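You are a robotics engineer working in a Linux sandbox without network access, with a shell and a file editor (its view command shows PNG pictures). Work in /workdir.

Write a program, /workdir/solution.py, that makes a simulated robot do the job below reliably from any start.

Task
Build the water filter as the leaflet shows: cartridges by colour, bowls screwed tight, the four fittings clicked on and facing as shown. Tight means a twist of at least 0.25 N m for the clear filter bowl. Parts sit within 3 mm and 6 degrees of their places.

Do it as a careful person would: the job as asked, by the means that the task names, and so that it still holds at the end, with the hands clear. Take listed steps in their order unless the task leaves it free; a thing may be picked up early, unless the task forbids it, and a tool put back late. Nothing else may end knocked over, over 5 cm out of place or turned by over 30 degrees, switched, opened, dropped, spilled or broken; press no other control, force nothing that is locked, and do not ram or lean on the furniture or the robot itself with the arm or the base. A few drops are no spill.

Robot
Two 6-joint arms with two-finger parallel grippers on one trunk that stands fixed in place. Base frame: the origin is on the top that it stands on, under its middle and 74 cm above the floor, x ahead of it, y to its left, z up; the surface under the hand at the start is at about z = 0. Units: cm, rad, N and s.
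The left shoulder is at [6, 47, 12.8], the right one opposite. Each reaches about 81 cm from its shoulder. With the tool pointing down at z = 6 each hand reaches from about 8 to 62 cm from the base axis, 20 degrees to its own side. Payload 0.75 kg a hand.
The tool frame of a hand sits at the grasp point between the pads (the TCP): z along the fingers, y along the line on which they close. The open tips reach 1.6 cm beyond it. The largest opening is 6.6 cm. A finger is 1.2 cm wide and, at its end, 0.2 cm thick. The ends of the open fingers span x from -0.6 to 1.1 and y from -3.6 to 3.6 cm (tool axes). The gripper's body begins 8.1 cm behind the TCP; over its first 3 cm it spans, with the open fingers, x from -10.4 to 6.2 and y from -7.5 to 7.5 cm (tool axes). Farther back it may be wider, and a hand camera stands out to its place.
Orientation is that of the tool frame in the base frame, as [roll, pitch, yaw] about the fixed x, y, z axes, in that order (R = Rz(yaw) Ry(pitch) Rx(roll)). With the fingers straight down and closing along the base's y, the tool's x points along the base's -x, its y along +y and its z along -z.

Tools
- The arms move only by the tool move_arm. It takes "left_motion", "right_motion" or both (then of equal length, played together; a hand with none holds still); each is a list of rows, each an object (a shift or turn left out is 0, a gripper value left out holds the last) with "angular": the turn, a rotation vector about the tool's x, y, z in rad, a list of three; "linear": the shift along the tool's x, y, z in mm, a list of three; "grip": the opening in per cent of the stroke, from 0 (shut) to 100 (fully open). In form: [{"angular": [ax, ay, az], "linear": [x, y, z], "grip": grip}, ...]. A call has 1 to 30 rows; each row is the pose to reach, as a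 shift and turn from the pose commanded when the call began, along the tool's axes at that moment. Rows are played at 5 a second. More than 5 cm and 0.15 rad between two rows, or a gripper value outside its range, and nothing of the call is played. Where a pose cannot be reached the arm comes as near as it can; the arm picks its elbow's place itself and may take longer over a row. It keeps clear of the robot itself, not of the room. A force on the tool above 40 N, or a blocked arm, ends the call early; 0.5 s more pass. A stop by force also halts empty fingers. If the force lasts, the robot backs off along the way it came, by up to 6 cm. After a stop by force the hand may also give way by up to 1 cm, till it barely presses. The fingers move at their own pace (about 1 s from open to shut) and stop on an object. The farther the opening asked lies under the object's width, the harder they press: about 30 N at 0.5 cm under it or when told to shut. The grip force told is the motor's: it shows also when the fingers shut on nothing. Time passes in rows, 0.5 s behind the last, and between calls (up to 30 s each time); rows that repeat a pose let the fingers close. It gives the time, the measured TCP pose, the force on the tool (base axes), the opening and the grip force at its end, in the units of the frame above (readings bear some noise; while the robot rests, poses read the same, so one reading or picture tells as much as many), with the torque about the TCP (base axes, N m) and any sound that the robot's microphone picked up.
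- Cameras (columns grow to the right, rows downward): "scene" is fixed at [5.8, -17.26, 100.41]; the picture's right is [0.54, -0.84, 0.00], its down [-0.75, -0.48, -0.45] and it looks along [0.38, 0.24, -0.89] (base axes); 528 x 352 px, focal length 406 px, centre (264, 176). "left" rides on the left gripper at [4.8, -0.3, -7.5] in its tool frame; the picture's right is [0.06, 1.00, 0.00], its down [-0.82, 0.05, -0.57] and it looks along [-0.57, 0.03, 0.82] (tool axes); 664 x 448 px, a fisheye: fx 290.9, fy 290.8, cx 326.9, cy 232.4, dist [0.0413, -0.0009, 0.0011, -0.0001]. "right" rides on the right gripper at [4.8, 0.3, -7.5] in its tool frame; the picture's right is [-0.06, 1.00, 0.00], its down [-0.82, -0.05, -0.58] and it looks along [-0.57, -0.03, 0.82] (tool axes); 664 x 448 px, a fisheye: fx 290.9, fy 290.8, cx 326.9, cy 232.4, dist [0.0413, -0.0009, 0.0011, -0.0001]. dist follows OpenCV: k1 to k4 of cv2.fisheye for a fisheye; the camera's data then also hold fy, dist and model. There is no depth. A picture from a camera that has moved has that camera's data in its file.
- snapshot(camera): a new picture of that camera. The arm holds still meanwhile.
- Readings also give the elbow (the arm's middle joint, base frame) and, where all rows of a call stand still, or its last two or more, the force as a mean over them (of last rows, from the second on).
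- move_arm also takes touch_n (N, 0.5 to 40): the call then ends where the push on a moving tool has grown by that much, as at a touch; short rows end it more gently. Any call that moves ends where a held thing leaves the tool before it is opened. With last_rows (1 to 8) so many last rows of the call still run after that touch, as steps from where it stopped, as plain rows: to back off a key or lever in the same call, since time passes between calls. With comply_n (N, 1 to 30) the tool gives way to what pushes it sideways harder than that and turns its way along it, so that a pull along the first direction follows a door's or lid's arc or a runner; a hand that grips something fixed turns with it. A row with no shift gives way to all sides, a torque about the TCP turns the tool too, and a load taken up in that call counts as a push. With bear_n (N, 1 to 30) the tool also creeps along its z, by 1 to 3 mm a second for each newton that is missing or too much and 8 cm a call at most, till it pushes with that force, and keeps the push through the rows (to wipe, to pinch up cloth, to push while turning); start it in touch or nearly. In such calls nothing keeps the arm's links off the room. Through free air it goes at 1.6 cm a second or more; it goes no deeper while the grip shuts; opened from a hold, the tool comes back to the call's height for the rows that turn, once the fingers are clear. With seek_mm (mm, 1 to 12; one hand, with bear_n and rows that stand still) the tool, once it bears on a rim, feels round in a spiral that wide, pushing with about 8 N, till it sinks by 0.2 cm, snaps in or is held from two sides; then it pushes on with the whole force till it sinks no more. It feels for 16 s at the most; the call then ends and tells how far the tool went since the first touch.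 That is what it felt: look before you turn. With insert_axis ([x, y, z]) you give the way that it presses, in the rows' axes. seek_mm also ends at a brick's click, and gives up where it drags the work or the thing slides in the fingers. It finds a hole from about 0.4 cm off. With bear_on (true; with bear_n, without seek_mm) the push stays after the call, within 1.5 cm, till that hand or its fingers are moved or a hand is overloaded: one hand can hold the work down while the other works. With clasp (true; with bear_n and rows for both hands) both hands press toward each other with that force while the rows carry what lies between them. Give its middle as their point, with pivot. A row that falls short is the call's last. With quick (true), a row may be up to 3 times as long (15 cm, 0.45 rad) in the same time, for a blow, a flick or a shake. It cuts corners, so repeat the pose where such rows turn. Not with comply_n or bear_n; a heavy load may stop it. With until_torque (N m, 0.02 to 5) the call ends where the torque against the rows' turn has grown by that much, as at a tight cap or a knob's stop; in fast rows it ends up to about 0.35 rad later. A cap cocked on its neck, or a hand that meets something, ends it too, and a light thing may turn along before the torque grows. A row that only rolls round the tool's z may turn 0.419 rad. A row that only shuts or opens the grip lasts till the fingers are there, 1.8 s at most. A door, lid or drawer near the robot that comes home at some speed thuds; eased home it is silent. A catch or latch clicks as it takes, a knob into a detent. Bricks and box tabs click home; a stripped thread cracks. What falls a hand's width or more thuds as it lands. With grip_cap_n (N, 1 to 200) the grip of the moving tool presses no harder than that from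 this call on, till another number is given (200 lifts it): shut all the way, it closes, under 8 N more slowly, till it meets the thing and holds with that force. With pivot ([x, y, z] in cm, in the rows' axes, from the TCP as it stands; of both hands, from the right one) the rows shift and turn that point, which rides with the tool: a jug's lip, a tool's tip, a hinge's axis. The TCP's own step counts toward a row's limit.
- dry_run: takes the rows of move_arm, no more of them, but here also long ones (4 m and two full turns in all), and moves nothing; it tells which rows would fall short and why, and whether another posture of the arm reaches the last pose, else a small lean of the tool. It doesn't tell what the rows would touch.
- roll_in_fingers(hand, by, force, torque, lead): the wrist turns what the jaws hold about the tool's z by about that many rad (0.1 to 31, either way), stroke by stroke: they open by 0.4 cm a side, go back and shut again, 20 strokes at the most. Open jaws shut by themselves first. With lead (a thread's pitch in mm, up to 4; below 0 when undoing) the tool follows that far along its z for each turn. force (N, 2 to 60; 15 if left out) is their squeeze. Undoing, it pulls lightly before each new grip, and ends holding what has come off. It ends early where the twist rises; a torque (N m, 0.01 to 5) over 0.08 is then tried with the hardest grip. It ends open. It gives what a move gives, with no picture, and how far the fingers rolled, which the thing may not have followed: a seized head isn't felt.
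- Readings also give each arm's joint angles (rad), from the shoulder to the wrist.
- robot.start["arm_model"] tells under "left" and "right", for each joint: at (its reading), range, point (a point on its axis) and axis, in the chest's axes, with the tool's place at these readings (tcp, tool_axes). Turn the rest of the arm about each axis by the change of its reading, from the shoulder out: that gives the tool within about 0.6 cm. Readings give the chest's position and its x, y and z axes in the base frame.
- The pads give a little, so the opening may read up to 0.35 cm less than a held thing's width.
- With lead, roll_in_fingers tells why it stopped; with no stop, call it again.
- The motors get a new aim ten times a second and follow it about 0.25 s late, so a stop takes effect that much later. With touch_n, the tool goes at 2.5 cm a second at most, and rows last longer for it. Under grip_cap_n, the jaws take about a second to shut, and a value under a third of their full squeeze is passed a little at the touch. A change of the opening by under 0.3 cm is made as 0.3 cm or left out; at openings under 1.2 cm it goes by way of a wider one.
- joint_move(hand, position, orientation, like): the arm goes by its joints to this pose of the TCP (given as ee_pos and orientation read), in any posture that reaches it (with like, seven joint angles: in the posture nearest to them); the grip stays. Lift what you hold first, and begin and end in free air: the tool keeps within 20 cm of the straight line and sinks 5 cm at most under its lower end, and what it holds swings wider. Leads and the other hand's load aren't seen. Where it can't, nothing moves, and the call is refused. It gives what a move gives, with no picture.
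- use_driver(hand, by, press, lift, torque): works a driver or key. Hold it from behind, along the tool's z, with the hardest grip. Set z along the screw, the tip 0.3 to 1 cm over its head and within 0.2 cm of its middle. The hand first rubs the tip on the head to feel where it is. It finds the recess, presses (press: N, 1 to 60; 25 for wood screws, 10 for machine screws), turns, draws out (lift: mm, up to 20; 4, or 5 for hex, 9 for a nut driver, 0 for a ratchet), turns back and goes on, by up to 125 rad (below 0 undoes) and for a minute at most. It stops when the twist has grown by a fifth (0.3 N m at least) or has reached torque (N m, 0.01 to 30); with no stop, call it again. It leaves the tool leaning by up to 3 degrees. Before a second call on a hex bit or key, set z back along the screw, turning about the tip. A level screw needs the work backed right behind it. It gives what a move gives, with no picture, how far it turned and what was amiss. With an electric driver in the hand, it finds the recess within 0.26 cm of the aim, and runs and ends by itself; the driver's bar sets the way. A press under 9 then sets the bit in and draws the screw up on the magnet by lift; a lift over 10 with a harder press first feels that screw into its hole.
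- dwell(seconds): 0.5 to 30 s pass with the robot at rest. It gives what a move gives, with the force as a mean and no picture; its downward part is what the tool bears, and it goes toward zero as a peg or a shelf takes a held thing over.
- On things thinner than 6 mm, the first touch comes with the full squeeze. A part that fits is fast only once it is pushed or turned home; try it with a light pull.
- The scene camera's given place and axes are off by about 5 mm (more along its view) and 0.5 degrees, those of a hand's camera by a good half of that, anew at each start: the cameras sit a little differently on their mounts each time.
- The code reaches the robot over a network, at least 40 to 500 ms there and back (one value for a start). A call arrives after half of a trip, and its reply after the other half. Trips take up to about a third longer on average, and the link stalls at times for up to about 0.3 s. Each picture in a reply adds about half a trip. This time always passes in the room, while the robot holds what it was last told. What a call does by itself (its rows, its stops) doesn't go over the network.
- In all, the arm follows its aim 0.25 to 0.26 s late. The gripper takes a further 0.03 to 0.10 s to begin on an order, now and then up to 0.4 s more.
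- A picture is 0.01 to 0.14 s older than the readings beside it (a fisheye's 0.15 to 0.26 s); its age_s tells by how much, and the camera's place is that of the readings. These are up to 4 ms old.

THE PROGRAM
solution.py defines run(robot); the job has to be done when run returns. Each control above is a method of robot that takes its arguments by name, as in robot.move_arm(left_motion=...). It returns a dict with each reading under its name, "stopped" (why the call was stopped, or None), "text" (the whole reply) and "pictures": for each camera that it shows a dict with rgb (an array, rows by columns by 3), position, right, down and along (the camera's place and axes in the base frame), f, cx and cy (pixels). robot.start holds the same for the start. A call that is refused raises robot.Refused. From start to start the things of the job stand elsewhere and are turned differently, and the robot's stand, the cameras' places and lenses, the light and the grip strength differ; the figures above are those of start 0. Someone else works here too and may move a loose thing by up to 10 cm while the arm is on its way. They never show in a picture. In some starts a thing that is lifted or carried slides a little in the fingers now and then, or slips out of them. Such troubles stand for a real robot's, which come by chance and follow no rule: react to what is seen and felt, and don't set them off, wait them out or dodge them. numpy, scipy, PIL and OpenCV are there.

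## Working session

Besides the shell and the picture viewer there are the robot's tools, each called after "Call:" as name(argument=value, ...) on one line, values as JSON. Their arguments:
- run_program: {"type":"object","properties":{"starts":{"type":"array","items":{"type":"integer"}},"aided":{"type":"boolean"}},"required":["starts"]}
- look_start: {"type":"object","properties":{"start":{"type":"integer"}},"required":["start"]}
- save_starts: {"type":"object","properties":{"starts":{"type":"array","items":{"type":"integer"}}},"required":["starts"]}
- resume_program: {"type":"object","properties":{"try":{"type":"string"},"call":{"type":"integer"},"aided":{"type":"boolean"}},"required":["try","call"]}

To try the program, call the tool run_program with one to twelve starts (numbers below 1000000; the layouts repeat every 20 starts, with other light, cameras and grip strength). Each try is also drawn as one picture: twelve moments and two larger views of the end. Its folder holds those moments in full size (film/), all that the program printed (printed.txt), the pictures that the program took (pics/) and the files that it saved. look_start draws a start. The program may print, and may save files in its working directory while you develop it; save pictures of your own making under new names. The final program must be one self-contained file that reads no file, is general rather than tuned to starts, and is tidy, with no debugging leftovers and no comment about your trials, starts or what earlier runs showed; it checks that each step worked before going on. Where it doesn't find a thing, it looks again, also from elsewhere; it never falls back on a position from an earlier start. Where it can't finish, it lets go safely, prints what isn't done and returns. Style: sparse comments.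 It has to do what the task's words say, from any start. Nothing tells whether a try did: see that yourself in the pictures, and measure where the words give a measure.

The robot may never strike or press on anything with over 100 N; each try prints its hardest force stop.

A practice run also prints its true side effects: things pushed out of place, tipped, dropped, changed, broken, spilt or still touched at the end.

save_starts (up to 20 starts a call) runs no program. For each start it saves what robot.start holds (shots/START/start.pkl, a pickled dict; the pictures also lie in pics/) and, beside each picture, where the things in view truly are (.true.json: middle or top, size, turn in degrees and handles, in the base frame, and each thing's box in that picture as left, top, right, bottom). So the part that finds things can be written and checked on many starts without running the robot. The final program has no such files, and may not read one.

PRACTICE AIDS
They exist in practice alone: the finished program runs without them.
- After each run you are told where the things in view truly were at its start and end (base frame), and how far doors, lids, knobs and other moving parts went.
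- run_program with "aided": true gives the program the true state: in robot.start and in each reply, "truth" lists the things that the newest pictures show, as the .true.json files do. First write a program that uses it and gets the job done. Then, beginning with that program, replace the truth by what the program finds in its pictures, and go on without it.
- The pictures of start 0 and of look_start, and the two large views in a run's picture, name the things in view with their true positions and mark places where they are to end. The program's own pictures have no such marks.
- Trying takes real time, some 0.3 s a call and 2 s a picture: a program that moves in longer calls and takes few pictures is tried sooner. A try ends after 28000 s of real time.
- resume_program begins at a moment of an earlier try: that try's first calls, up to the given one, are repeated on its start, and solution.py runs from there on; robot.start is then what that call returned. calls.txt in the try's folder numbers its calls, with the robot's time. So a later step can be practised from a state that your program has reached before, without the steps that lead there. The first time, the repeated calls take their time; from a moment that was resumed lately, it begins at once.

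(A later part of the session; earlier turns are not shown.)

View /workdir/v/a.png

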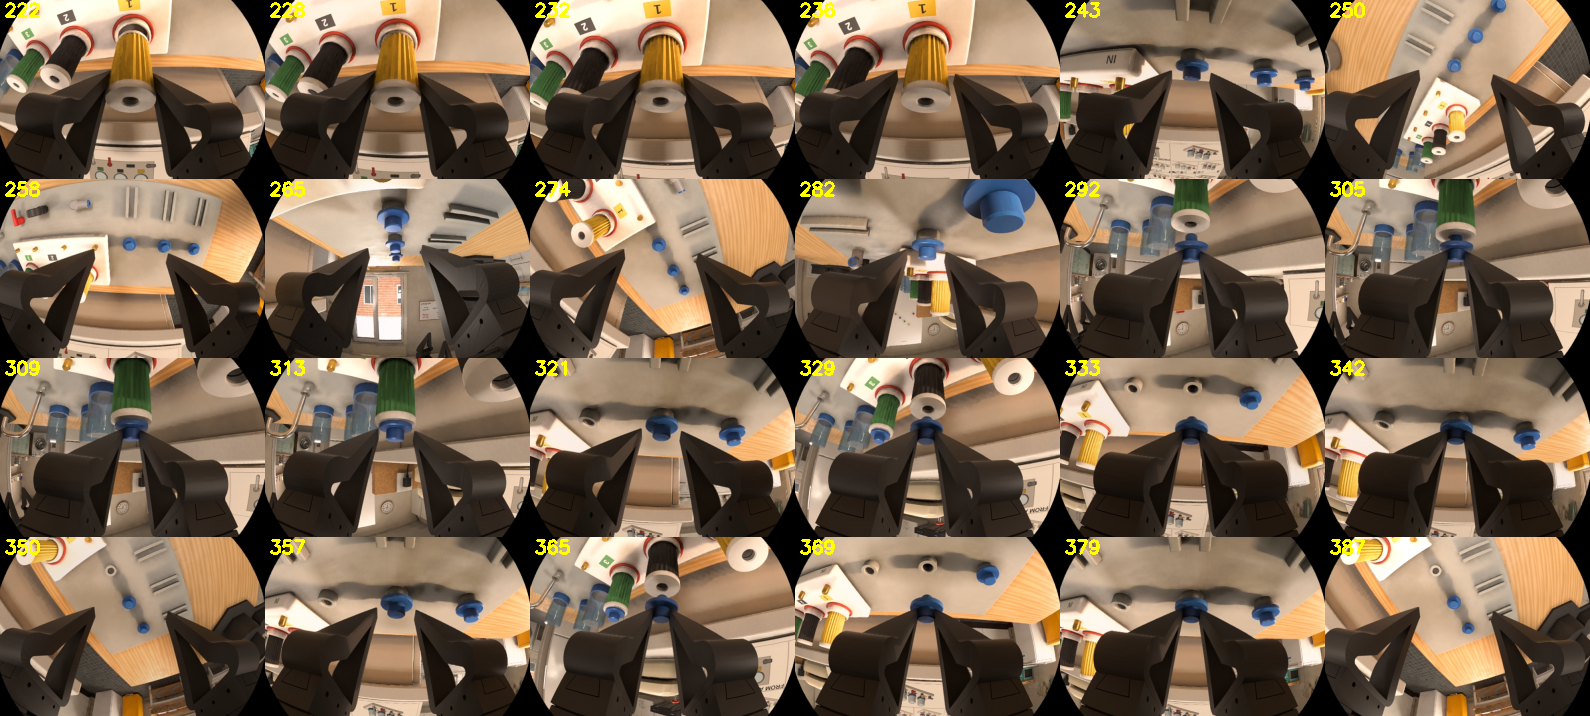

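```bash
cd /workdir && cat > /tmp/cast.py <<'E'
import cv2,numpy as np,glob,sys
np.set_printoptions(precision=2,suppress=True,linewidth=200)
yy,xx=np.mgrid[:448,:664]; ok=np.hypot(xx-327,yy-232)<310
def cast(f):
    im=cv2.blur(cv2.imread(f)[...,::-1].astype(np.float32),(4,4))[::4,::4]; m=ok[::4,::4]&(im.min(2)>20)&(im.max(2)<240)
    L=np.log(im[m]+12); w=L[:,2]-L[:,0]; a,b=np.percentile(w,[55,85]); s=(w>=a)&(w<=b)
    return np.r_[np.median(w[s]),np.median(L[s,0]+L[s,2]-2*L[s,1]),np.median(im[ok[::4,::4]].mean(1))]
for d in sorted(glob.glob('runs/031_*')+glob.glob('runs/039_*')+glob.glob('runs/041_*'),key=lambda s:int(s.split('start')[1])):
    o=[]
    for side in ('left','right'):
        F=sorted(glob.glob(f'{d}/pics/*_{side}.png'))[::4]; C=np.array([cast(f) for f in F])
        o.append(f'{side} b-r {np.percentile(C[:,0],[5,50,95])} mag {np.percentile(C[:,1],[5,50,95])} br {np.median(C[:,2]):.0f}')
    print(d[-7:],*o,sep=' | ')
E
python3 /tmp/cast.py
```

```text
_start8 | left b-r [-0.07 -0.02  0.02] mag [-0.02  0.01  0.04] br 106 | right b-r [-0.07 -0.01  0.05] mag [-0.04 -0.02  0.02] br 131
_start9 | left b-r [-0.07 -0.04 -0.02] mag [-0.08 -0.07 -0.03] br 101 | right b-r [-0.12 -0.11 -0.08] mag [-0.07 -0.06 -0.04] br 105
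start10 | left b-r [-0.11 -0.07 -0.05] mag [-0.05 -0.04 -0.  ] br 91 | right b-r [0.02 0.04 0.05] mag [-0.11 -0.1  -0.08] br 105
start11 | left b-r [-0.09 -0.05 -0.02] mag [-0.1  -0.08 -0.06] br 96 | right b-r [-0.07 -0.04 -0.04] mag [-0.08 -0.08 -0.06] br 102
start12 | left b-r [-0.11 -0.08 -0.06] mag [-0.07 -0.05 -0.03] br 98 | right b-r [-0.06 -0.04 -0.03] mag [-0.04 -0.03 -0.01] br 96
start13 | left b-r [-0.12 -0.08 -0.05] mag [-0.08 -0.06 -0.04] br 96 | right b-r [-0.09 -0.07 -0.06] mag [-0.05 -0.05 -0.02] br 100
start14 | left b-r [-0.16 -0.13 -0.1 ] mag [-0.07 -0.06 -0.03] br 80 | right b-r [-0.1  -0.05 -0.04] mag [-0.09 -0.08 -0.06] br 130
start15 | left b-r [-0.    0.03  0.05] mag [-0.09 -0.06 -0.04] br 88 | right b-r [-0.02  0.01  0.02] mag [-0.06 -0.06 -0.04] br 111
start16 | left b-r [-0.2  -0.17 -0.13] mag [-0.04 -0.02  0.  ] br 88 | right b-r [-0.05 -0.01  0.  ] mag [-0.07 -0.05 -0.03] br 106
start17 | left b-r [-0.13 -0.1  -0.08] mag [-0.07 -0.03 -0.02] br 81 | right b-r [-0.09 -0.07 -0.06] mag [-0.06 -0.06 -0.03] br 127
start18 | left b-r [-0.11 -0.09 -0.07] mag [-0.1  -0.05 -0.04] br 102 | right b-r [-0.08 -0.07 -0.05] mag [-0.1  -0.09 -0.06] br 125
start19 | left b-r [-0.16 -0.13 -0.11] mag [-0.1  -0.06 -0.05] br 80 | right b-r [-0.13 -0.09 -0.03] mag [-0.1  -0.08 -0.07] br 92
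start20 | left b-r [-0.07 -0.04 -0.02] mag [-0.04 -0.02  0.  ] br 95 | right b-r [0.05 0.07 0.08] mag [-0.08 -0.06 -0.04] br 97
start21 | left b-r [-0.11 -0.08 -0.06] mag [-0.08 -0.05 -0.03] br 84 | right b-r [-0.11 -0.09 -0.05] mag [-0.07 -0.05 -0.03] br 96
start22 | left b-r [-0.09 -0.06 -0.04] mag [-0.12 -0.1  -0.08] br 98 | right b-r [-0.05 -0.03 -0.02] mag [-0.09 -0.08 -0.06] br 105
start23 | left b-r [-0.21 -0.18 -0.15] mag [-0.09 -0.08 -0.07] br 112 | right b-r [-0.11 -0.05 -0.03] mag [-0.11 -0.09 -0.08] br 119
start24 | left b-r [-0.22 -0.19 -0.16] mag [-0.11 -0.08 -0.07] br 110 | right b-r [-0.18 -0.15 -0.14] mag [-0.1  -0.09 -0.07] br 131
start25 | left b-r [-0.14 -0.11 -0.08] mag [-0.11 -0.07 -0.06] br 91 | right b-r [-0.08 -0.06 -0.05] mag [-0.1  -0.09 -0.07] br 114
start26 | left b-r [-0.1  -0.07 -0.05] mag [-0.08 -0.06 -0.04] br 111 | right b-r [-0.08 -0.07 -0.04] mag [-0.05 -0.05 -0.03] br 145
start27 | left b-r [-0.08 -0.05 -0.04] mag [-0.06 -0.02 -0.02] br 96 | right b-r [-0.02 -0.    0.01] mag [-0.03 -0.02 -0.  ] br 124
start28 | left b-r [-0.07 -0.04 -0.02] mag [-0.06 -0.02 -0.01] br 86 | right b-r [-0.15 -0.11 -0.09] mag [-0.03 -0.02  0.01] br 102
start29 | left b-r [-0.09 -0.07 -0.06] mag [-0.04 -0.02  0.  ] br 103 | right b-r [-0.07 -0.04 -0.04] mag [-0.06 -0.05 -0.01] br 114
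start30 | left b-r [-0.14 -0.11 -0.08] mag [-0.07 -0.04 -0.03] br 98 | right b-r [-0.08 -0.07 -0.03] mag [-0.07 -0.06 -0.04] br 109
start31 | left b-r [-0.16 -0.13 -0.11] mag [-0.08 -0.07 -0.04] br 92 | right b-r [-0.15 -0.14 -0.13] mag [-0.07 -0.06 -0.04] br 106
start32 | left b-r [-0.08 -0.06 -0.03] mag [-0.06 -0.04 -0.02] br 103 | right b-r [-0.08 -0.05 -0.05] mag [-0.04 -0.03 -0.01] br 117
start33 | left b-r [-0.04 -0.01  0.01] mag [-0.13 -0.1  -0.08] br 111 | right b-r [-0.08 -0.06 -0.05] mag [-0.08 -0.08 -0.05] br 103
start34 | left b-r [-0.22 -0.2  -0.19] mag [-0.06 -0.05 -0.03] br 95 | right b-r [-0.13 -0.12 -0.1 ] mag [-0.03 -0.03 -0.03] br 111
start35 | left b-r [-0.21 -0.18 -0.16] mag [-0.08 -0.05 -0.04] br 82 | right b-r [-0.16 -0.14 -0.13] mag [-0.06 -0.05 -0.03] br 115
start36 | left b-r [-0.16 -0.13 -0.1 ] mag [-0.08 -0.05 -0.04] br 93 | right b-r [-0.13 -0.11 -0.1 ] mag [-0.07 -0.07 -0.05] br 127
start37 | left b-r [0.02 0.05 0.07] mag [-0.09 -0.07 -0.05] br 111 | right b-r [-0.05 -0.01  0.02] mag [-0.05 -0.05 -0.03] br 133
start38 | left b-r [-0.13 -0.1  -0.07] mag [-0.07 -0.04 -0.03] br 109 | right b-r [-0.08 -0.05 -0.04] mag [-0.07 -0.06 -0.03] br 104
start39 | left b-r [-0.13 -0.11 -0.08] mag [-0.09 -0.08 -0.05] br 85 | right b-r [-0.19 -0.18 -0.13] mag [-0.08 -0.07 -0.05] br 93
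start40 | left b-r [-0.31 -0.28 -0.25] mag [-0.02 -0.01  0.01] br 117 | right b-r [-0.19 -0.16 -0.16] mag [-0.01 -0.01 -0.  ] br 127
start41 | left b-r [-0.1  -0.08 -0.05] mag [-0.05 -0.04 -0.01] br 101 | right b-r [-0.12 -0.1  -0.1 ] mag [-0.05 -0.05 -0.03] br 145
start42 | left b-r [-0.15 -0.11 -0.09] mag [-0.07 -0.04 -0.02] br 88 | right b-r [-0.01  0.02  0.03] mag [-0.07 -0.05 -0.04] br 123
start43 | left b-r [-0.09 -0.07 -0.05] mag [-0.04 -0.01 -0.  ] br 97 | right b-r [-0.    0.03  0.03] mag [-0.07 -0.07 -0.04] br 133
```

```bash
cd /workdir && ls runs/041_start35/pics | grep png | sed -n 76,108p | sed 's/_left.png//' | tr '\n' ' '; python3 - <<'E'
import cv2,numpy as np,glob
F=sorted(glob.glob('runs/041_start35/pics/*.png'))[75:107]; ims=[]
for f in F:
    im=cv2.resize(cv2.imread(f)[40:290,215:440],(200,222),interpolation=cv2.INTER_AREA); cv2.putText(im,f.split('/')[-1][:3],(4,16),0,0.6,(0,255,255),2); ims.append(im)
cv2.imwrite('v/a.png',np.vstack([np.hstack(ims[i:i+8]) for i in range(0,32,8)]))
E
```

```text
294 300 305 307 309 311 313 315 321 323 328 331 334 341 343 345 347 349 354 359 364 367 370 374 376 379 381 383 385 389_right.png 391_right.png 397_right.png 400_right.png 
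```

View /workdir/v/a.png

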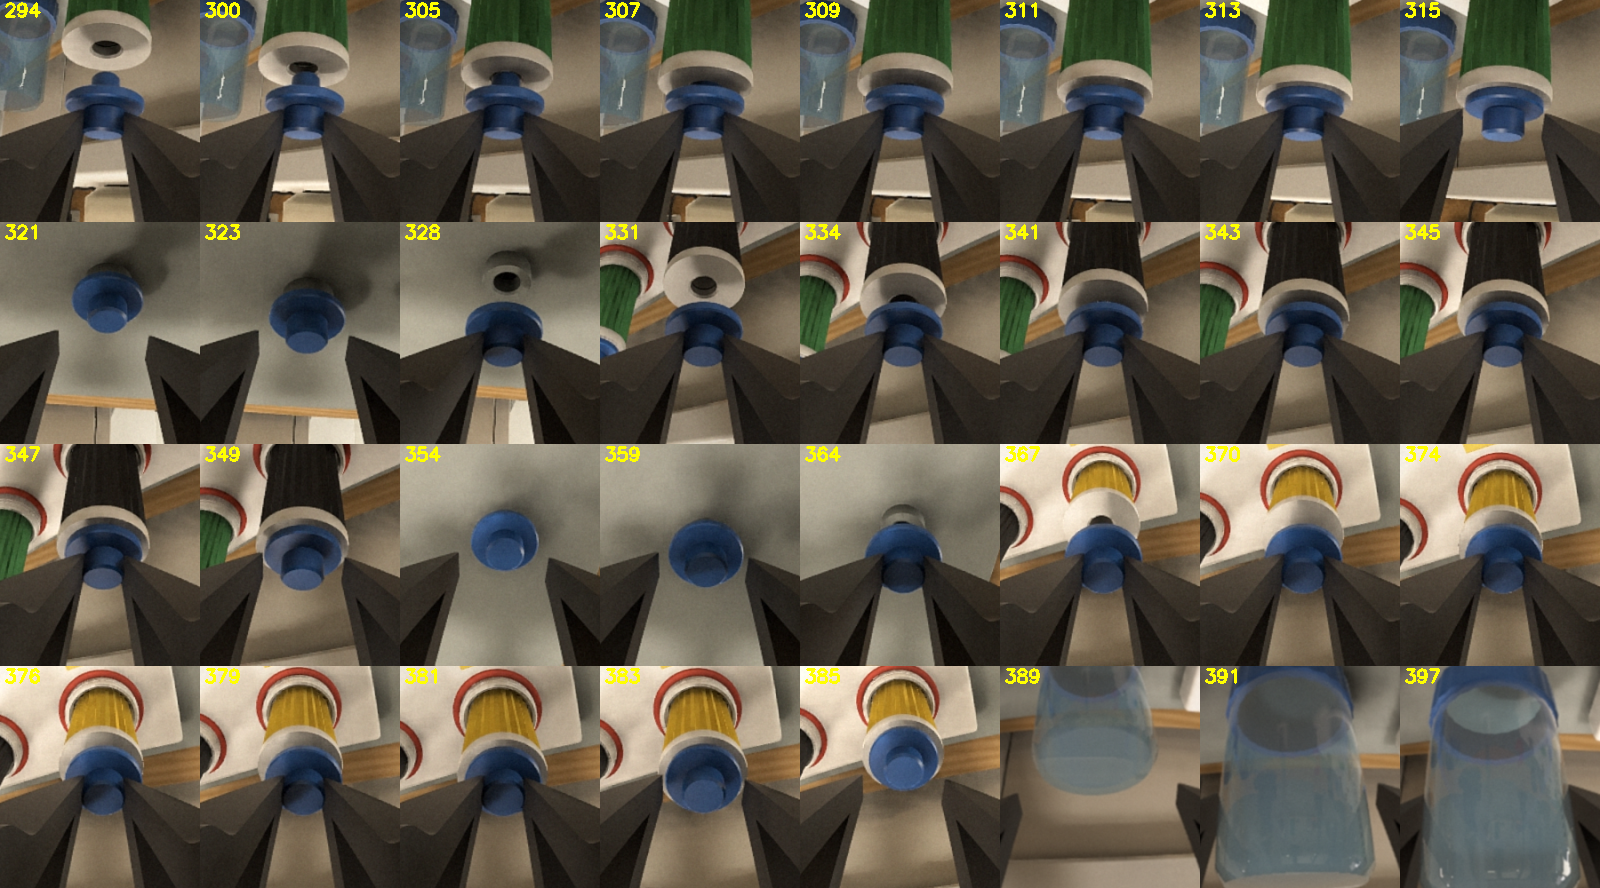

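```bash
cd /workdir; wc -l src/*; ls runs | tail -15
```

```text
   83 src/a_geom.py
  341 src/b_vision.py
  178 src/c_parts.py
   68 src/d_chain.py
  221 src/e_arm.py
  230 src/f_bench.py
  158 src/g_job.py
  179 src/h_hands.py
  242 src/i_job.py
 1700 total
040_start6
040_start7
040_start9
041_start32
041_start33
041_start34
041_start35
041_start36
041_start37
041_start38
041_start39
041_start40
041_start41
041_start42
041_start43
```

```bash
cd /workdir; cat src/a_geom.py src/b_vision.py; cat /tmp/cast.py
```

```text
from collections import namedtuple
from contextlib import suppress
from itertools import product
from operator import itemgetter

import cv2
import numpy as np
from scipy.spatial import ConvexHull
from scipy.spatial.transform import Rotation

X, Y, Z = np.eye(3)
SCORE = itemgetter(0)


def turn(w):
    return cv2.Rodrigues(np.array(w, float))[0]


def turn_of(R):
    return Rotation.from_matrix(R).as_rotvec()


def frame(p=(0, 0, 0), R=np.eye(3)):
    T = np.eye(4)
    T[:3, :3], T[:3, 3] = R, p
    return T


def inv(T):
    return frame(-T[:3, :3].T @ T[:3, 3], T[:3, :3].T)


def carry(T, P):
    return np.asarray(P, float) @ T[:3, :3].T + T[:3, 3]


def carry_each(poses, P):
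    return P @ poses[..., :3, :3].swapaxes(-1, -2) + poses[..., None, :3, 3]


def twist(x, about=(0, 0, 0)):
    """Shift x[:3] and turn x[3:6] about a point."""
    R = turn(x[3:6])
    return frame(x[:3] + about - R @ about, R)


def lengths(v):
    return np.linalg.norm(v, axis=-1)


def unit(v):
    return v / (lengths(v)[..., None] + 1e-12)


def norm(v):
    return float(np.linalg.norm(v))


def gap(T, goal):
    """The shift and turn from one pose to another, in the axes they are given in."""
    return np.r_[goal[:3, 3] - T[:3, 3], turn_of(goal[:3, :3] @ T[:3, :3].T)]


def upright(p, yaw=0.0):
    return frame(p, turn(Z * yaw))


def raised(T, by):
    return T + np.multiply.outer(by, frame(Z) - frame())


def pointing(heading, lean):
    """The tool's axes with the fingers down, leaning toward a heading with the camera beneath."""
    return turn(Z * heading) @ turn(-Y * lean) @ np.diag([-1.0, 1, -1])


def heading_of(T):
    """Where a part or a hand faces, in degrees, going by its y axis."""
    return np.degrees(np.arctan2(-T[..., 0, 1], T[..., 1, 1]))


def tilt_of(T):
    return np.degrees(np.arccos(np.clip(T[..., 2, 2], -1, 1)))


class Solid:
    """A convex piece of one colour."""

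    def __init__(self, points, colour=None, weight=1.0):
        hull = ConvexHull(points)
        self.colour, self.weight = colour, weight
        self.points = hull.points[hull.vertices]
        self.centre = (self.points.min(0) + self.points.max(0)) / 2
        self.radius = np.linalg.norm(self.points - self.centre, axis=1).max()
        self.planes, face = np.unique(hull.equations.round(6), axis=0, return_inverse=True)
        face = face.ravel()
        f, k = np.nonzero(face[:, None] < face[hull.neighbors])
        self.faces = np.c_[face[f], face[hull.neighbors[f, k]]]
        self.a = hull.points[hull.simplices[f, (k + 1) % 3]]
        self.b = hull.points[hull.simplices[f, (k + 2) % 3]]

    def outline(self, eye, step):
        """Points on the silhouette, `step` radians apart, with their outward normals."""
        front = self.planes[:, :3] @ eye + self.planes[:, 3] > 0
        rim = front[self.faces[:, 0]] != front[self.faces[:, 1]]
        a, b = self.a[rim], self.b[rim]
        n = np.cross(a - eye, b - eye)
        span = np.arctan2(np.linalg.norm(n, axis=1), np.sum((a - eye) * (b - eye), axis=1))
        n = unit(n) * np.sign(n @ (eye - self.centre))[:, None]
        run = np.cumsum(span)
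        at = np.arange(step / 2, span.sum(), max(step, span.sum() / 160))
        i = np.searchsorted(run, at)
        return b[i] + (a[i] - b[i]) * ((run[i] - at) / span[i])[:, None], n[i]

    def hit(self, eye, rays):
        """Distance along each ray at which it enters the piece."""
        depth = np.full(len(rays), np.inf)
        to = self.centre - eye
        near = np.nonzero(to @ to - np.maximum(rays @ to, 0) ** 2 < self.radius ** 2)[0]
        slope = rays[near] @ self.planes[:, :3].T + 1e-12
        t = -(self.planes[:, :3] @ eye + self.planes[:, 3]) / slope
        enter = np.where(slope < 0, t, 0).max(1)
        through = enter < np.where(slope > 0, t, np.inf).min(1)
        depth[near[through]] = enter[through]
        return depth


def lathe(profile, colour=None, at=(0, 0, 0), axis=Z, weight=1.0, sides=32):
    """A convex solid of revolution from (radius, height) pairs."""
    u = unit(np.cross(axis, X if abs(axis[0]) < 0.9 else Y))
    a = np.arange(sides)[:, None] * 2 * np.pi / sides
    circle = np.cos(a) * u + np.sin(a) * np.cross(axis, u)
    return Solid(np.vstack([circle * r + axis * h + at for r, h in profile]), colour, weight)


def block(low, high, colour=None, bevel=0.0, weight=1.0):
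    """A box; a bevel rounds its edges."""
    signs = np.array([[x, y, z] for x in (-1, 1) for y in (-1, 1) for z in (-1, 1)])
    middle, half = np.add(low, high) / 2, np.subtract(high, low) / 2 - bevel
    ball = unit(np.array([[x, y, z] for x in (0, 1) for y in (0, 1) for z in (0, 1)][1:], float))
    return Solid(np.vstack([middle + s * (half + bevel * ball) for s in signs]), colour, weight)


class Tube:
    """A round bar along a path."""

    def __init__(self, path, radius, colour, weight=1.0):
        run = np.r_[0, np.cumsum(np.linalg.norm(np.diff(path, axis=0), axis=1))]
        at = np.arange(0, run[-1], radius / 2)
        self.path = np.array([np.interp(at, run, c) for c in np.transpose(path)]).T
        self.along = unit(np.gradient(self.path, axis=0))
        self.radius, self.colour, self.weight = radius, colour, weight
        self.points = np.vstack([self.path[::4] + side * radius * axis for axis in (X, Y, Z) for side in (1, -1)])

    def outline(self, eye, step):
        run = np.cumsum(np.linalg.norm(np.gradient(unit(self.path - eye), axis=0), axis=1))
        i = np.unique(np.searchsorted(run, np.arange(0, run[-1], step)))
        path = self.path[i]
        across = unit(np.cross(self.along[i], path - eye))
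        back = self.radius * (eye - path) / np.sum((eye - path) ** 2, axis=1, keepdims=True)
        n = unit(np.vstack([back + across, back - across]))
        return np.vstack([path, path]) + self.radius * n, n

    def hit(self, eye, rays):
        to = self.path - eye
        ahead = rays @ to.T
        inside = self.radius ** 2 - np.sum(to ** 2, axis=1) + ahead ** 2
        return np.where((inside > 0) & (ahead > 0), ahead - np.sqrt(np.abs(inside)), np.inf).min(1)


COLOURS = {
    'red': (lambda r, g, b: r - np.maximum(g, b), 0.5),
    'blue': (lambda r, g, b: b - r, 0.45),
    'band': (lambda r, g, b: b - r, 0.2),
    'yellow': (lambda r, g, b: (r + g) / 2 - b, 0.35),
    'green': (lambda r, g, b: g - r, 0.25),
    'dark': (lambda r, g, b: -np.maximum(np.maximum(r, g), b), None),
    'mirror': (lambda r, g, b: -g, None),
    'white': (lambda r, g, b: 1.5 * np.minimum(np.minimum(r, g), b), None),
    'glass': (lambda r, g, b: 2 * (b - r), None),
    'grey': (lambda r, g, b: 5 * (r + b - 2 * g), None),
    'chrome': (lambda r, g, b: g, None),
}
FAINT = {'glass': 1.5, 'grey': 1.0, 'mirror': 1.0, 'chrome': 2.5}  # for these, any contrast counts as an edge


def gradient(picture, blur):
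    picture = cv2.GaussianBlur(picture, (0, 0), blur)
    return np.dstack([cv2.Sobel(picture, cv2.CV_32F, *d) for d in ((1, 0), (0, 1))])


def busy(light):
    """Where a picture is full of highlights, as it is on chrome."""
    share = np.clip(2.5 * np.linalg.norm(gradient(light, 0.8), axis=2) - 0.25, 0, 1)
    for step, size in ((cv2.MORPH_CLOSE, 5), (cv2.MORPH_OPEN, 7), (cv2.MORPH_ERODE, 3)):
        share = cv2.morphologyEx(share, step, cv2.getStructuringElement(cv2.MORPH_ELLIPSE, (size, size)))
    return share


def sample(picture, uv):
    uv = uv.astype(np.float32)
    return cv2.remap(picture, uv[..., 0], uv[..., 1], cv2.INTER_LINEAR, borderMode=cv2.BORDER_REPLICATE)


class View:
    """A picture with its camera; `read` is the camera's pose as the robot tells it."""

    def __init__(self, picture):
        self.rgb = np.asarray(picture['rgb'], np.float32)
        self.size = np.array(self.rgb.shape[1::-1])
        axes = np.array([picture[k] for k in ('right', 'down', 'along')], float).T
        self.read = frame(picture['position'], Rotation.from_matrix(axes).as_matrix())
        self.f = np.array([picture['f'], picture.get('fy', picture['f'])])
        self.c = np.array([picture['cx'], picture['cy']]) - 0.5
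        self.dist = picture.get('dist')
        self.fisheye = picture.get('model') == 'fisheye'
        self.slopes, self.busy = {}, busy(self.shade('chrome'))

    def bend(self, angle):
        if not self.fisheye:
            return np.tan(np.minimum(angle, 1.5))
        return angle * np.polyval(np.r_[self.dist[::-1], 1], angle ** 2)

    def pixel(self, P):
        off = np.hypot(P[..., 0], P[..., 1]) + 1e-12
        return P[..., :2] * (self.bend(np.arctan2(off, P[..., 2])) / off)[..., None] * self.f + self.c

    def ray(self, uv):
        xy = (np.asarray(uv, float) - self.c) / self.f
        table = np.linspace(0, 1.5, 600)
        angle = np.interp(np.linalg.norm(xy, axis=-1), self.bend(table), table)[..., None]
        return np.concatenate([unit(xy) * np.sin(angle), np.cos(angle)], axis=-1)

    def inside(self, uv, margin=4):
        ok = np.all((uv > margin) & (uv < self.size - 1 - margin), axis=-1)
        return ok & (np.linalg.norm(uv - self.c, axis=-1) < self.size[0] / 2 - 8) if self.fisheye else ok

    def shade(self, colour, rgb=None):
        """How much each pixel is of a colour."""
        rgb = np.log((self.rgb if rgb is None else rgb) + 12)
        return COLOURS[colour][0](rgb[..., 0], rgb[..., 1], rgb[..., 2])

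    def slope(self, colour):
        """The blurred gradient of a colour."""
        if colour not in self.slopes:
            shade, least = 0.4 * self.busy if colour == 'chrome' else self.shade(colour), COLOURS[colour][1]
            self.slopes[colour] = gradient(np.clip(shade, 0.3 * least, 1.5 * least) if least else shade, 1.8)
        return self.slopes[colour]


def first_hit(scene, rays):
    """For rays of the camera: the depth and colour of the first piece of the scene they meet."""
    depth, colour = np.full(len(rays), np.inf), np.full(len(rays), '', object)
    for pieces, T in scene:
        eye, local = inv(T)[:3, 3], rays @ T[:3, :3]
        for piece in pieces:
            d = piece.hit(eye, local)
            nearer = d < depth
            depth[nearer], colour[nearer] = d[nearer], piece.colour
    return depth, colour


class Edges:
    """The visible outline of a model at pose T in the camera's frame."""

    def __init__(self, view, pieces, T, others=(), spacing=3.0):
        self.view = view
        eye = inv(T)[:3, 3]
        found = [(*p.outline(eye, spacing / view.f[0]), i) for i, p in enumerate(pieces) if p.colour and p.weight]
        P, N = np.vstack([f[0] for f in found]), np.vstack([f[1] for f in found])
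        index = np.concatenate([np.full(len(f[0]), f[2]) for f in found])
        colour = np.array([p.colour for p in pieces], object)[index]
        Pc, Nc = carry(T, P), N @ T[:3, :3].T
        uv, depth = view.pixel(Pc), np.linalg.norm(Pc, axis=1)
        scene = [(pieces, T), *others]
        _, colour_in = first_hit(scene, unit(unit(Pc) - 2 * Nc / view.f[0]))
        depth_on, _ = first_hit(scene, unit(unit(Pc) + 0.3 * Nc / view.f[0]))
        depth_out, colour_out = first_hit(scene, unit(unit(Pc) + 3 * Nc / view.f[0]))
        seen = view.inside(uv) & (colour_in == colour) & (colour_out != colour) & (depth_on > depth - 0.05)
        seen &= (depth_out > depth) | (np.not_equal(colour_out, None) & (depth_out > depth - 0.5))
        seen &= (colour != 'glass') | (colour_out != 'band')
        along = view.pixel(Pc + 0.01 * unit(np.cross(Pc, Nc))) - uv
        normal = unit(along[:, ::-1] * [1, -1])
        normal *= np.sign(np.sum(normal * (view.pixel(Pc + 0.01 * Nc) - uv), axis=1))[:, None]
        self.P, self.uv, self.normal = P[seen], uv[seen], normal[seen]
        self.colour, self.index = colour[seen], index[seen]
        self.weight = np.array([p.weight for p in pieces])[self.index]

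    def response(self, uv, reach):
        """Strength of an edge of the right kind at whole pixels along each normal."""
        steps = np.arange(-reach - 2, reach + 3)
        line = uv[:, None] + steps[:, None] * self.normal[:, None]
        side = self.normal[:, None, ::-1] * [1, -1]
        rgb = sum(sample(self.view.rgb, line + k * side) for k in (-1, 0, 1)) / 3
        change = np.linalg.norm(rgb[:, 2:] - rgb[:, :-2], axis=2)
        score = np.zeros((len(uv), 2 * reach + 1))
        for colour in set(self.colour):
            mine = self.colour == colour
            shade, least = self.view.shade(colour, rgb[mine]), COLOURS[colour][1]
            score[mine] = shade[:, :-4] - shade[:, 4:]
            if colour == 'grey':
                change[mine] = 0.6 * change[mine] + 70 * np.maximum(shade[:, :-2] - shade[:, 2:], 0)
            if colour in FAINT:
                light = np.log(rgb[mine] + 12)
                contrast = FAINT[colour] * np.abs(light[:, :-4] - light[:, 4:]).max(2)
                score[mine] = contrast + np.maximum(score[mine], 0)
            if colour == 'chrome':
                outside = sample(self.view.busy, line[mine, 4:] + 2 * self.normal[mine, None])
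                score[mine] = np.minimum(contrast, 0.6) * (1 - 0.85 * outside)
            if least:
                score[mine] *= np.clip(2 * shade[:, :-4] / least - 1, 0, 1) * np.clip(1.5 - shade[:, 4:] / np.maximum(shade[:, :-4], 0.01), 0.5, 1)
        return np.clip(score, 0, 0.6) * self.view.inside(line[:, 2:-2], 2), change

    def search(self, reach):
        """Looks along each normal for the edge; keeps its pixel and how sure it is."""
        score, change = self.response(self.uv, reach)
        left, mid, right = change[:, :-2], change[:, 1:-1], change[:, 2:]
        offset = np.arange(-reach, reach + 1)
        peak = score * (mid >= left) * (mid > right) * np.clip(mid / 12, 0, 1) * (mid / (mid.max(1, keepdims=True) + 1e-6)) ** 0.3
        i, k = np.arange(len(score)), np.argmax(peak * np.exp(-0.5 * (offset / reach) ** 2), axis=1)
        fine = 0.5 * (left[i, k] - right[i, k]) / np.minimum(left[i, k] - 2 * mid[i, k] + right[i, k], -1e-6)
        self.found = self.uv + (offset[k] + np.clip(fine, -0.5, 0.5))[:, None] * self.normal
        self.sure = np.clip((peak[i, k] - 0.08) / 0.2, 0, 1)

    def tinted(self):
        """Where a piece that has no hue shows one."""
        hue = np.ptp(np.log(sample(self.view.rgb, (self.uv - 3 * self.normal)[None])[0] + 12), axis=1)
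        return (hue > 0.45) & np.isin(self.colour, ('dark', 'white', 'grey'))

    def pixels(self, T):
        return self.view.pixel(carry(T, self.P))

    def misfit(self, T):
        return np.sum((self.pixels(T) - self.found) * self.normal, axis=1)

    def support(self, uv):
        """For each of many placings of the outline: the share of it that lies on edges."""
        uv, score = uv.astype(np.float32), np.zeros(len(uv))
        for colour in set(self.colour):
            mine = self.colour == colour
            slope = cv2.remap(self.view.slope(colour), uv[:, mine, 0], uv[:, mine, 1], cv2.INTER_NEAREST)
            fall = -np.sum(slope * self.normal[mine], axis=2)
            score += np.clip(2.5 * fall, 0, 1) @ self.weight[mine]
        return score / (self.weight.sum() + 5)


class Fit:
    """Lays a model on a picture's edges.

    place(x) is its pose in the camera's frame, for `size` unknowns x of unit spread;
    others(T) lists what else is in view when it stands at T.
    """

    def __init__(self, view, pieces, place, size, others):
        self.place = place

        def edges(spacing):
            T = place(self.x)
            return Edges(view, pieces, T, others(T), spacing)

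        results = []
        for rough in (True, False):
            self.x, self.cov = np.zeros(size), np.eye(size)
            if rough:
                self.scatter(edges(5.0))
            for reach in (6, 4, 3, 2):
                outline = edges(3.0)
                if len(outline.P) < 10:
                    break
                self.refine(outline, reach)
            good = np.zeros(len(outline.P), bool)
            if len(good) >= 10:
                good = (np.abs(outline.misfit(place(self.x))) < 1.2) & (outline.sure > 0.3) & ~outline.tinted()
            count = good @ outline.weight
            results.append((count / max(outline.weight.sum(), 1), count, self.x, self.cov, outline, good))
            if results[-1][0] > 0.85:
                break
        self.share, self.count, self.x, self.cov, self.edges, self.good = max(results, key=lambda r: r[0] * r[1])

    def slopes(self, measure):
        now = measure(self.place(self.x))
        return now, np.array([measure(self.place(self.x + 1e-3 * d)) - now for d in np.eye(len(self.x))]) / 1e-3

    def scatter(self, edges):
        """Tries many placings along the unknowns that move the outline most."""
        if len(edges.P) < 6:
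            return
        uv, J = self.slopes(edges.pixels)
        ways, size, _ = np.linalg.svd(J.reshape(len(J), -1), full_matrices=False)
        ways = ways[:, size > 0.7 * np.sqrt(len(uv))]
        J, best, random = np.tensordot(ways.T, J, 1), np.zeros((1, ways.shape[1])), np.random.default_rng(0)
        for scale, count in ((1.3, 4000), (0.35, 1500), (0.12, 800)):
            tries = best[random.integers(len(best), size=count)] + scale * random.normal(size=(count, len(J)))
            tries = np.vstack([best, tries])
            score = edges.support(uv + np.tensordot(tries, J, 1)) - 0.004 * np.sum(tries ** 2, axis=1)
            best = tries[np.argsort(-score)[:20]]
        self.x = ways @ best[0]

    def refine(self, edges, reach):
        edges.search(reach)
        r, J = self.slopes(edges.misfit)
        step, least = np.zeros(len(J)), max(0.6, reach / 4)
        for width in np.geomspace(reach, least, 6):
            w = edges.sure * edges.weight / (1 + ((r + step @ J) / width) ** 2) ** 2 / (2 * least) ** 2
            self.cov = np.linalg.inv((J * w) @ J.T + np.eye(len(J)))
            step = -self.cov @ (J @ (w * r) + self.x)
        self.x = self.x + step


def scan(view, camera, pieces, cells, size, others):
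    """The best supported pose in each cell of a level grid, the best first."""
    found = []
    for cell in cells:
        T = inv(camera) @ cell
        if not view.inside(view.pixel(T[:3, 3]), 0):
            continue
        edges = Edges(view, pieces, T, others, spacing=4.0)
        if len(edges.P) < 12:
            continue
        steps = np.linspace(-size / 2, size / 2, int(size * view.f[0] / norm(T[:3, 3]) / 3) + 2)
        shifts = np.array([[x, y, 0] for x in steps for y in steps])
        score = edges.support(view.pixel(carry(T, edges.P) + (shifts @ camera[:3, :3])[:, None]))
        found.append((score.max(), frame(shifts[score.argmax()]) @ cell))
    return sorted(found, key=SCORE, reverse=True)
import cv2,numpy as np,glob,sys
np.set_printoptions(precision=2,suppress=True,linewidth=200)
yy,xx=np.mgrid[:448,:664]; ok=np.hypot(xx-327,yy-232)<310
def cast(f):
    im=cv2.blur(cv2.imread(f)[...,::-1].astype(np.float32),(4,4))[::4,::4]; m=ok[::4,::4]&(im.min(2)>20)&(im.max(2)<240)
    L=np.log(im[m]+12); w=L[:,2]-L[:,0]; a,b=np.percentile(w,[55,85]); s=(w>=a)&(w<=b)
    return np.r_[np.median(w[s]),np.median(L[s,0]+L[s,2]-2*L[s,1]),np.median(im[ok[::4,::4]].mean(1))]
for d in sorted(glob.glob('runs/031_*')+glob.glob('runs/039_*')+glob.glob('runs/041_*'),key=lambda s:int(s.split('start')[1])):
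    o=[]
    for side in ('left','right'):
        F=sorted(glob.glob(f'{d}/pics/*_{side}.png'))[::4]; C=np.array([cast(f) for f in F])
        o.append(f'{side} b-r {np.percentile(C[:,0],[5,50,95])} mag {np.percentile(C[:,1],[5,50,95])} br {np.median(C[:,2]):.0f}')
    print(d[-7:],*o,sep=' | ')
```

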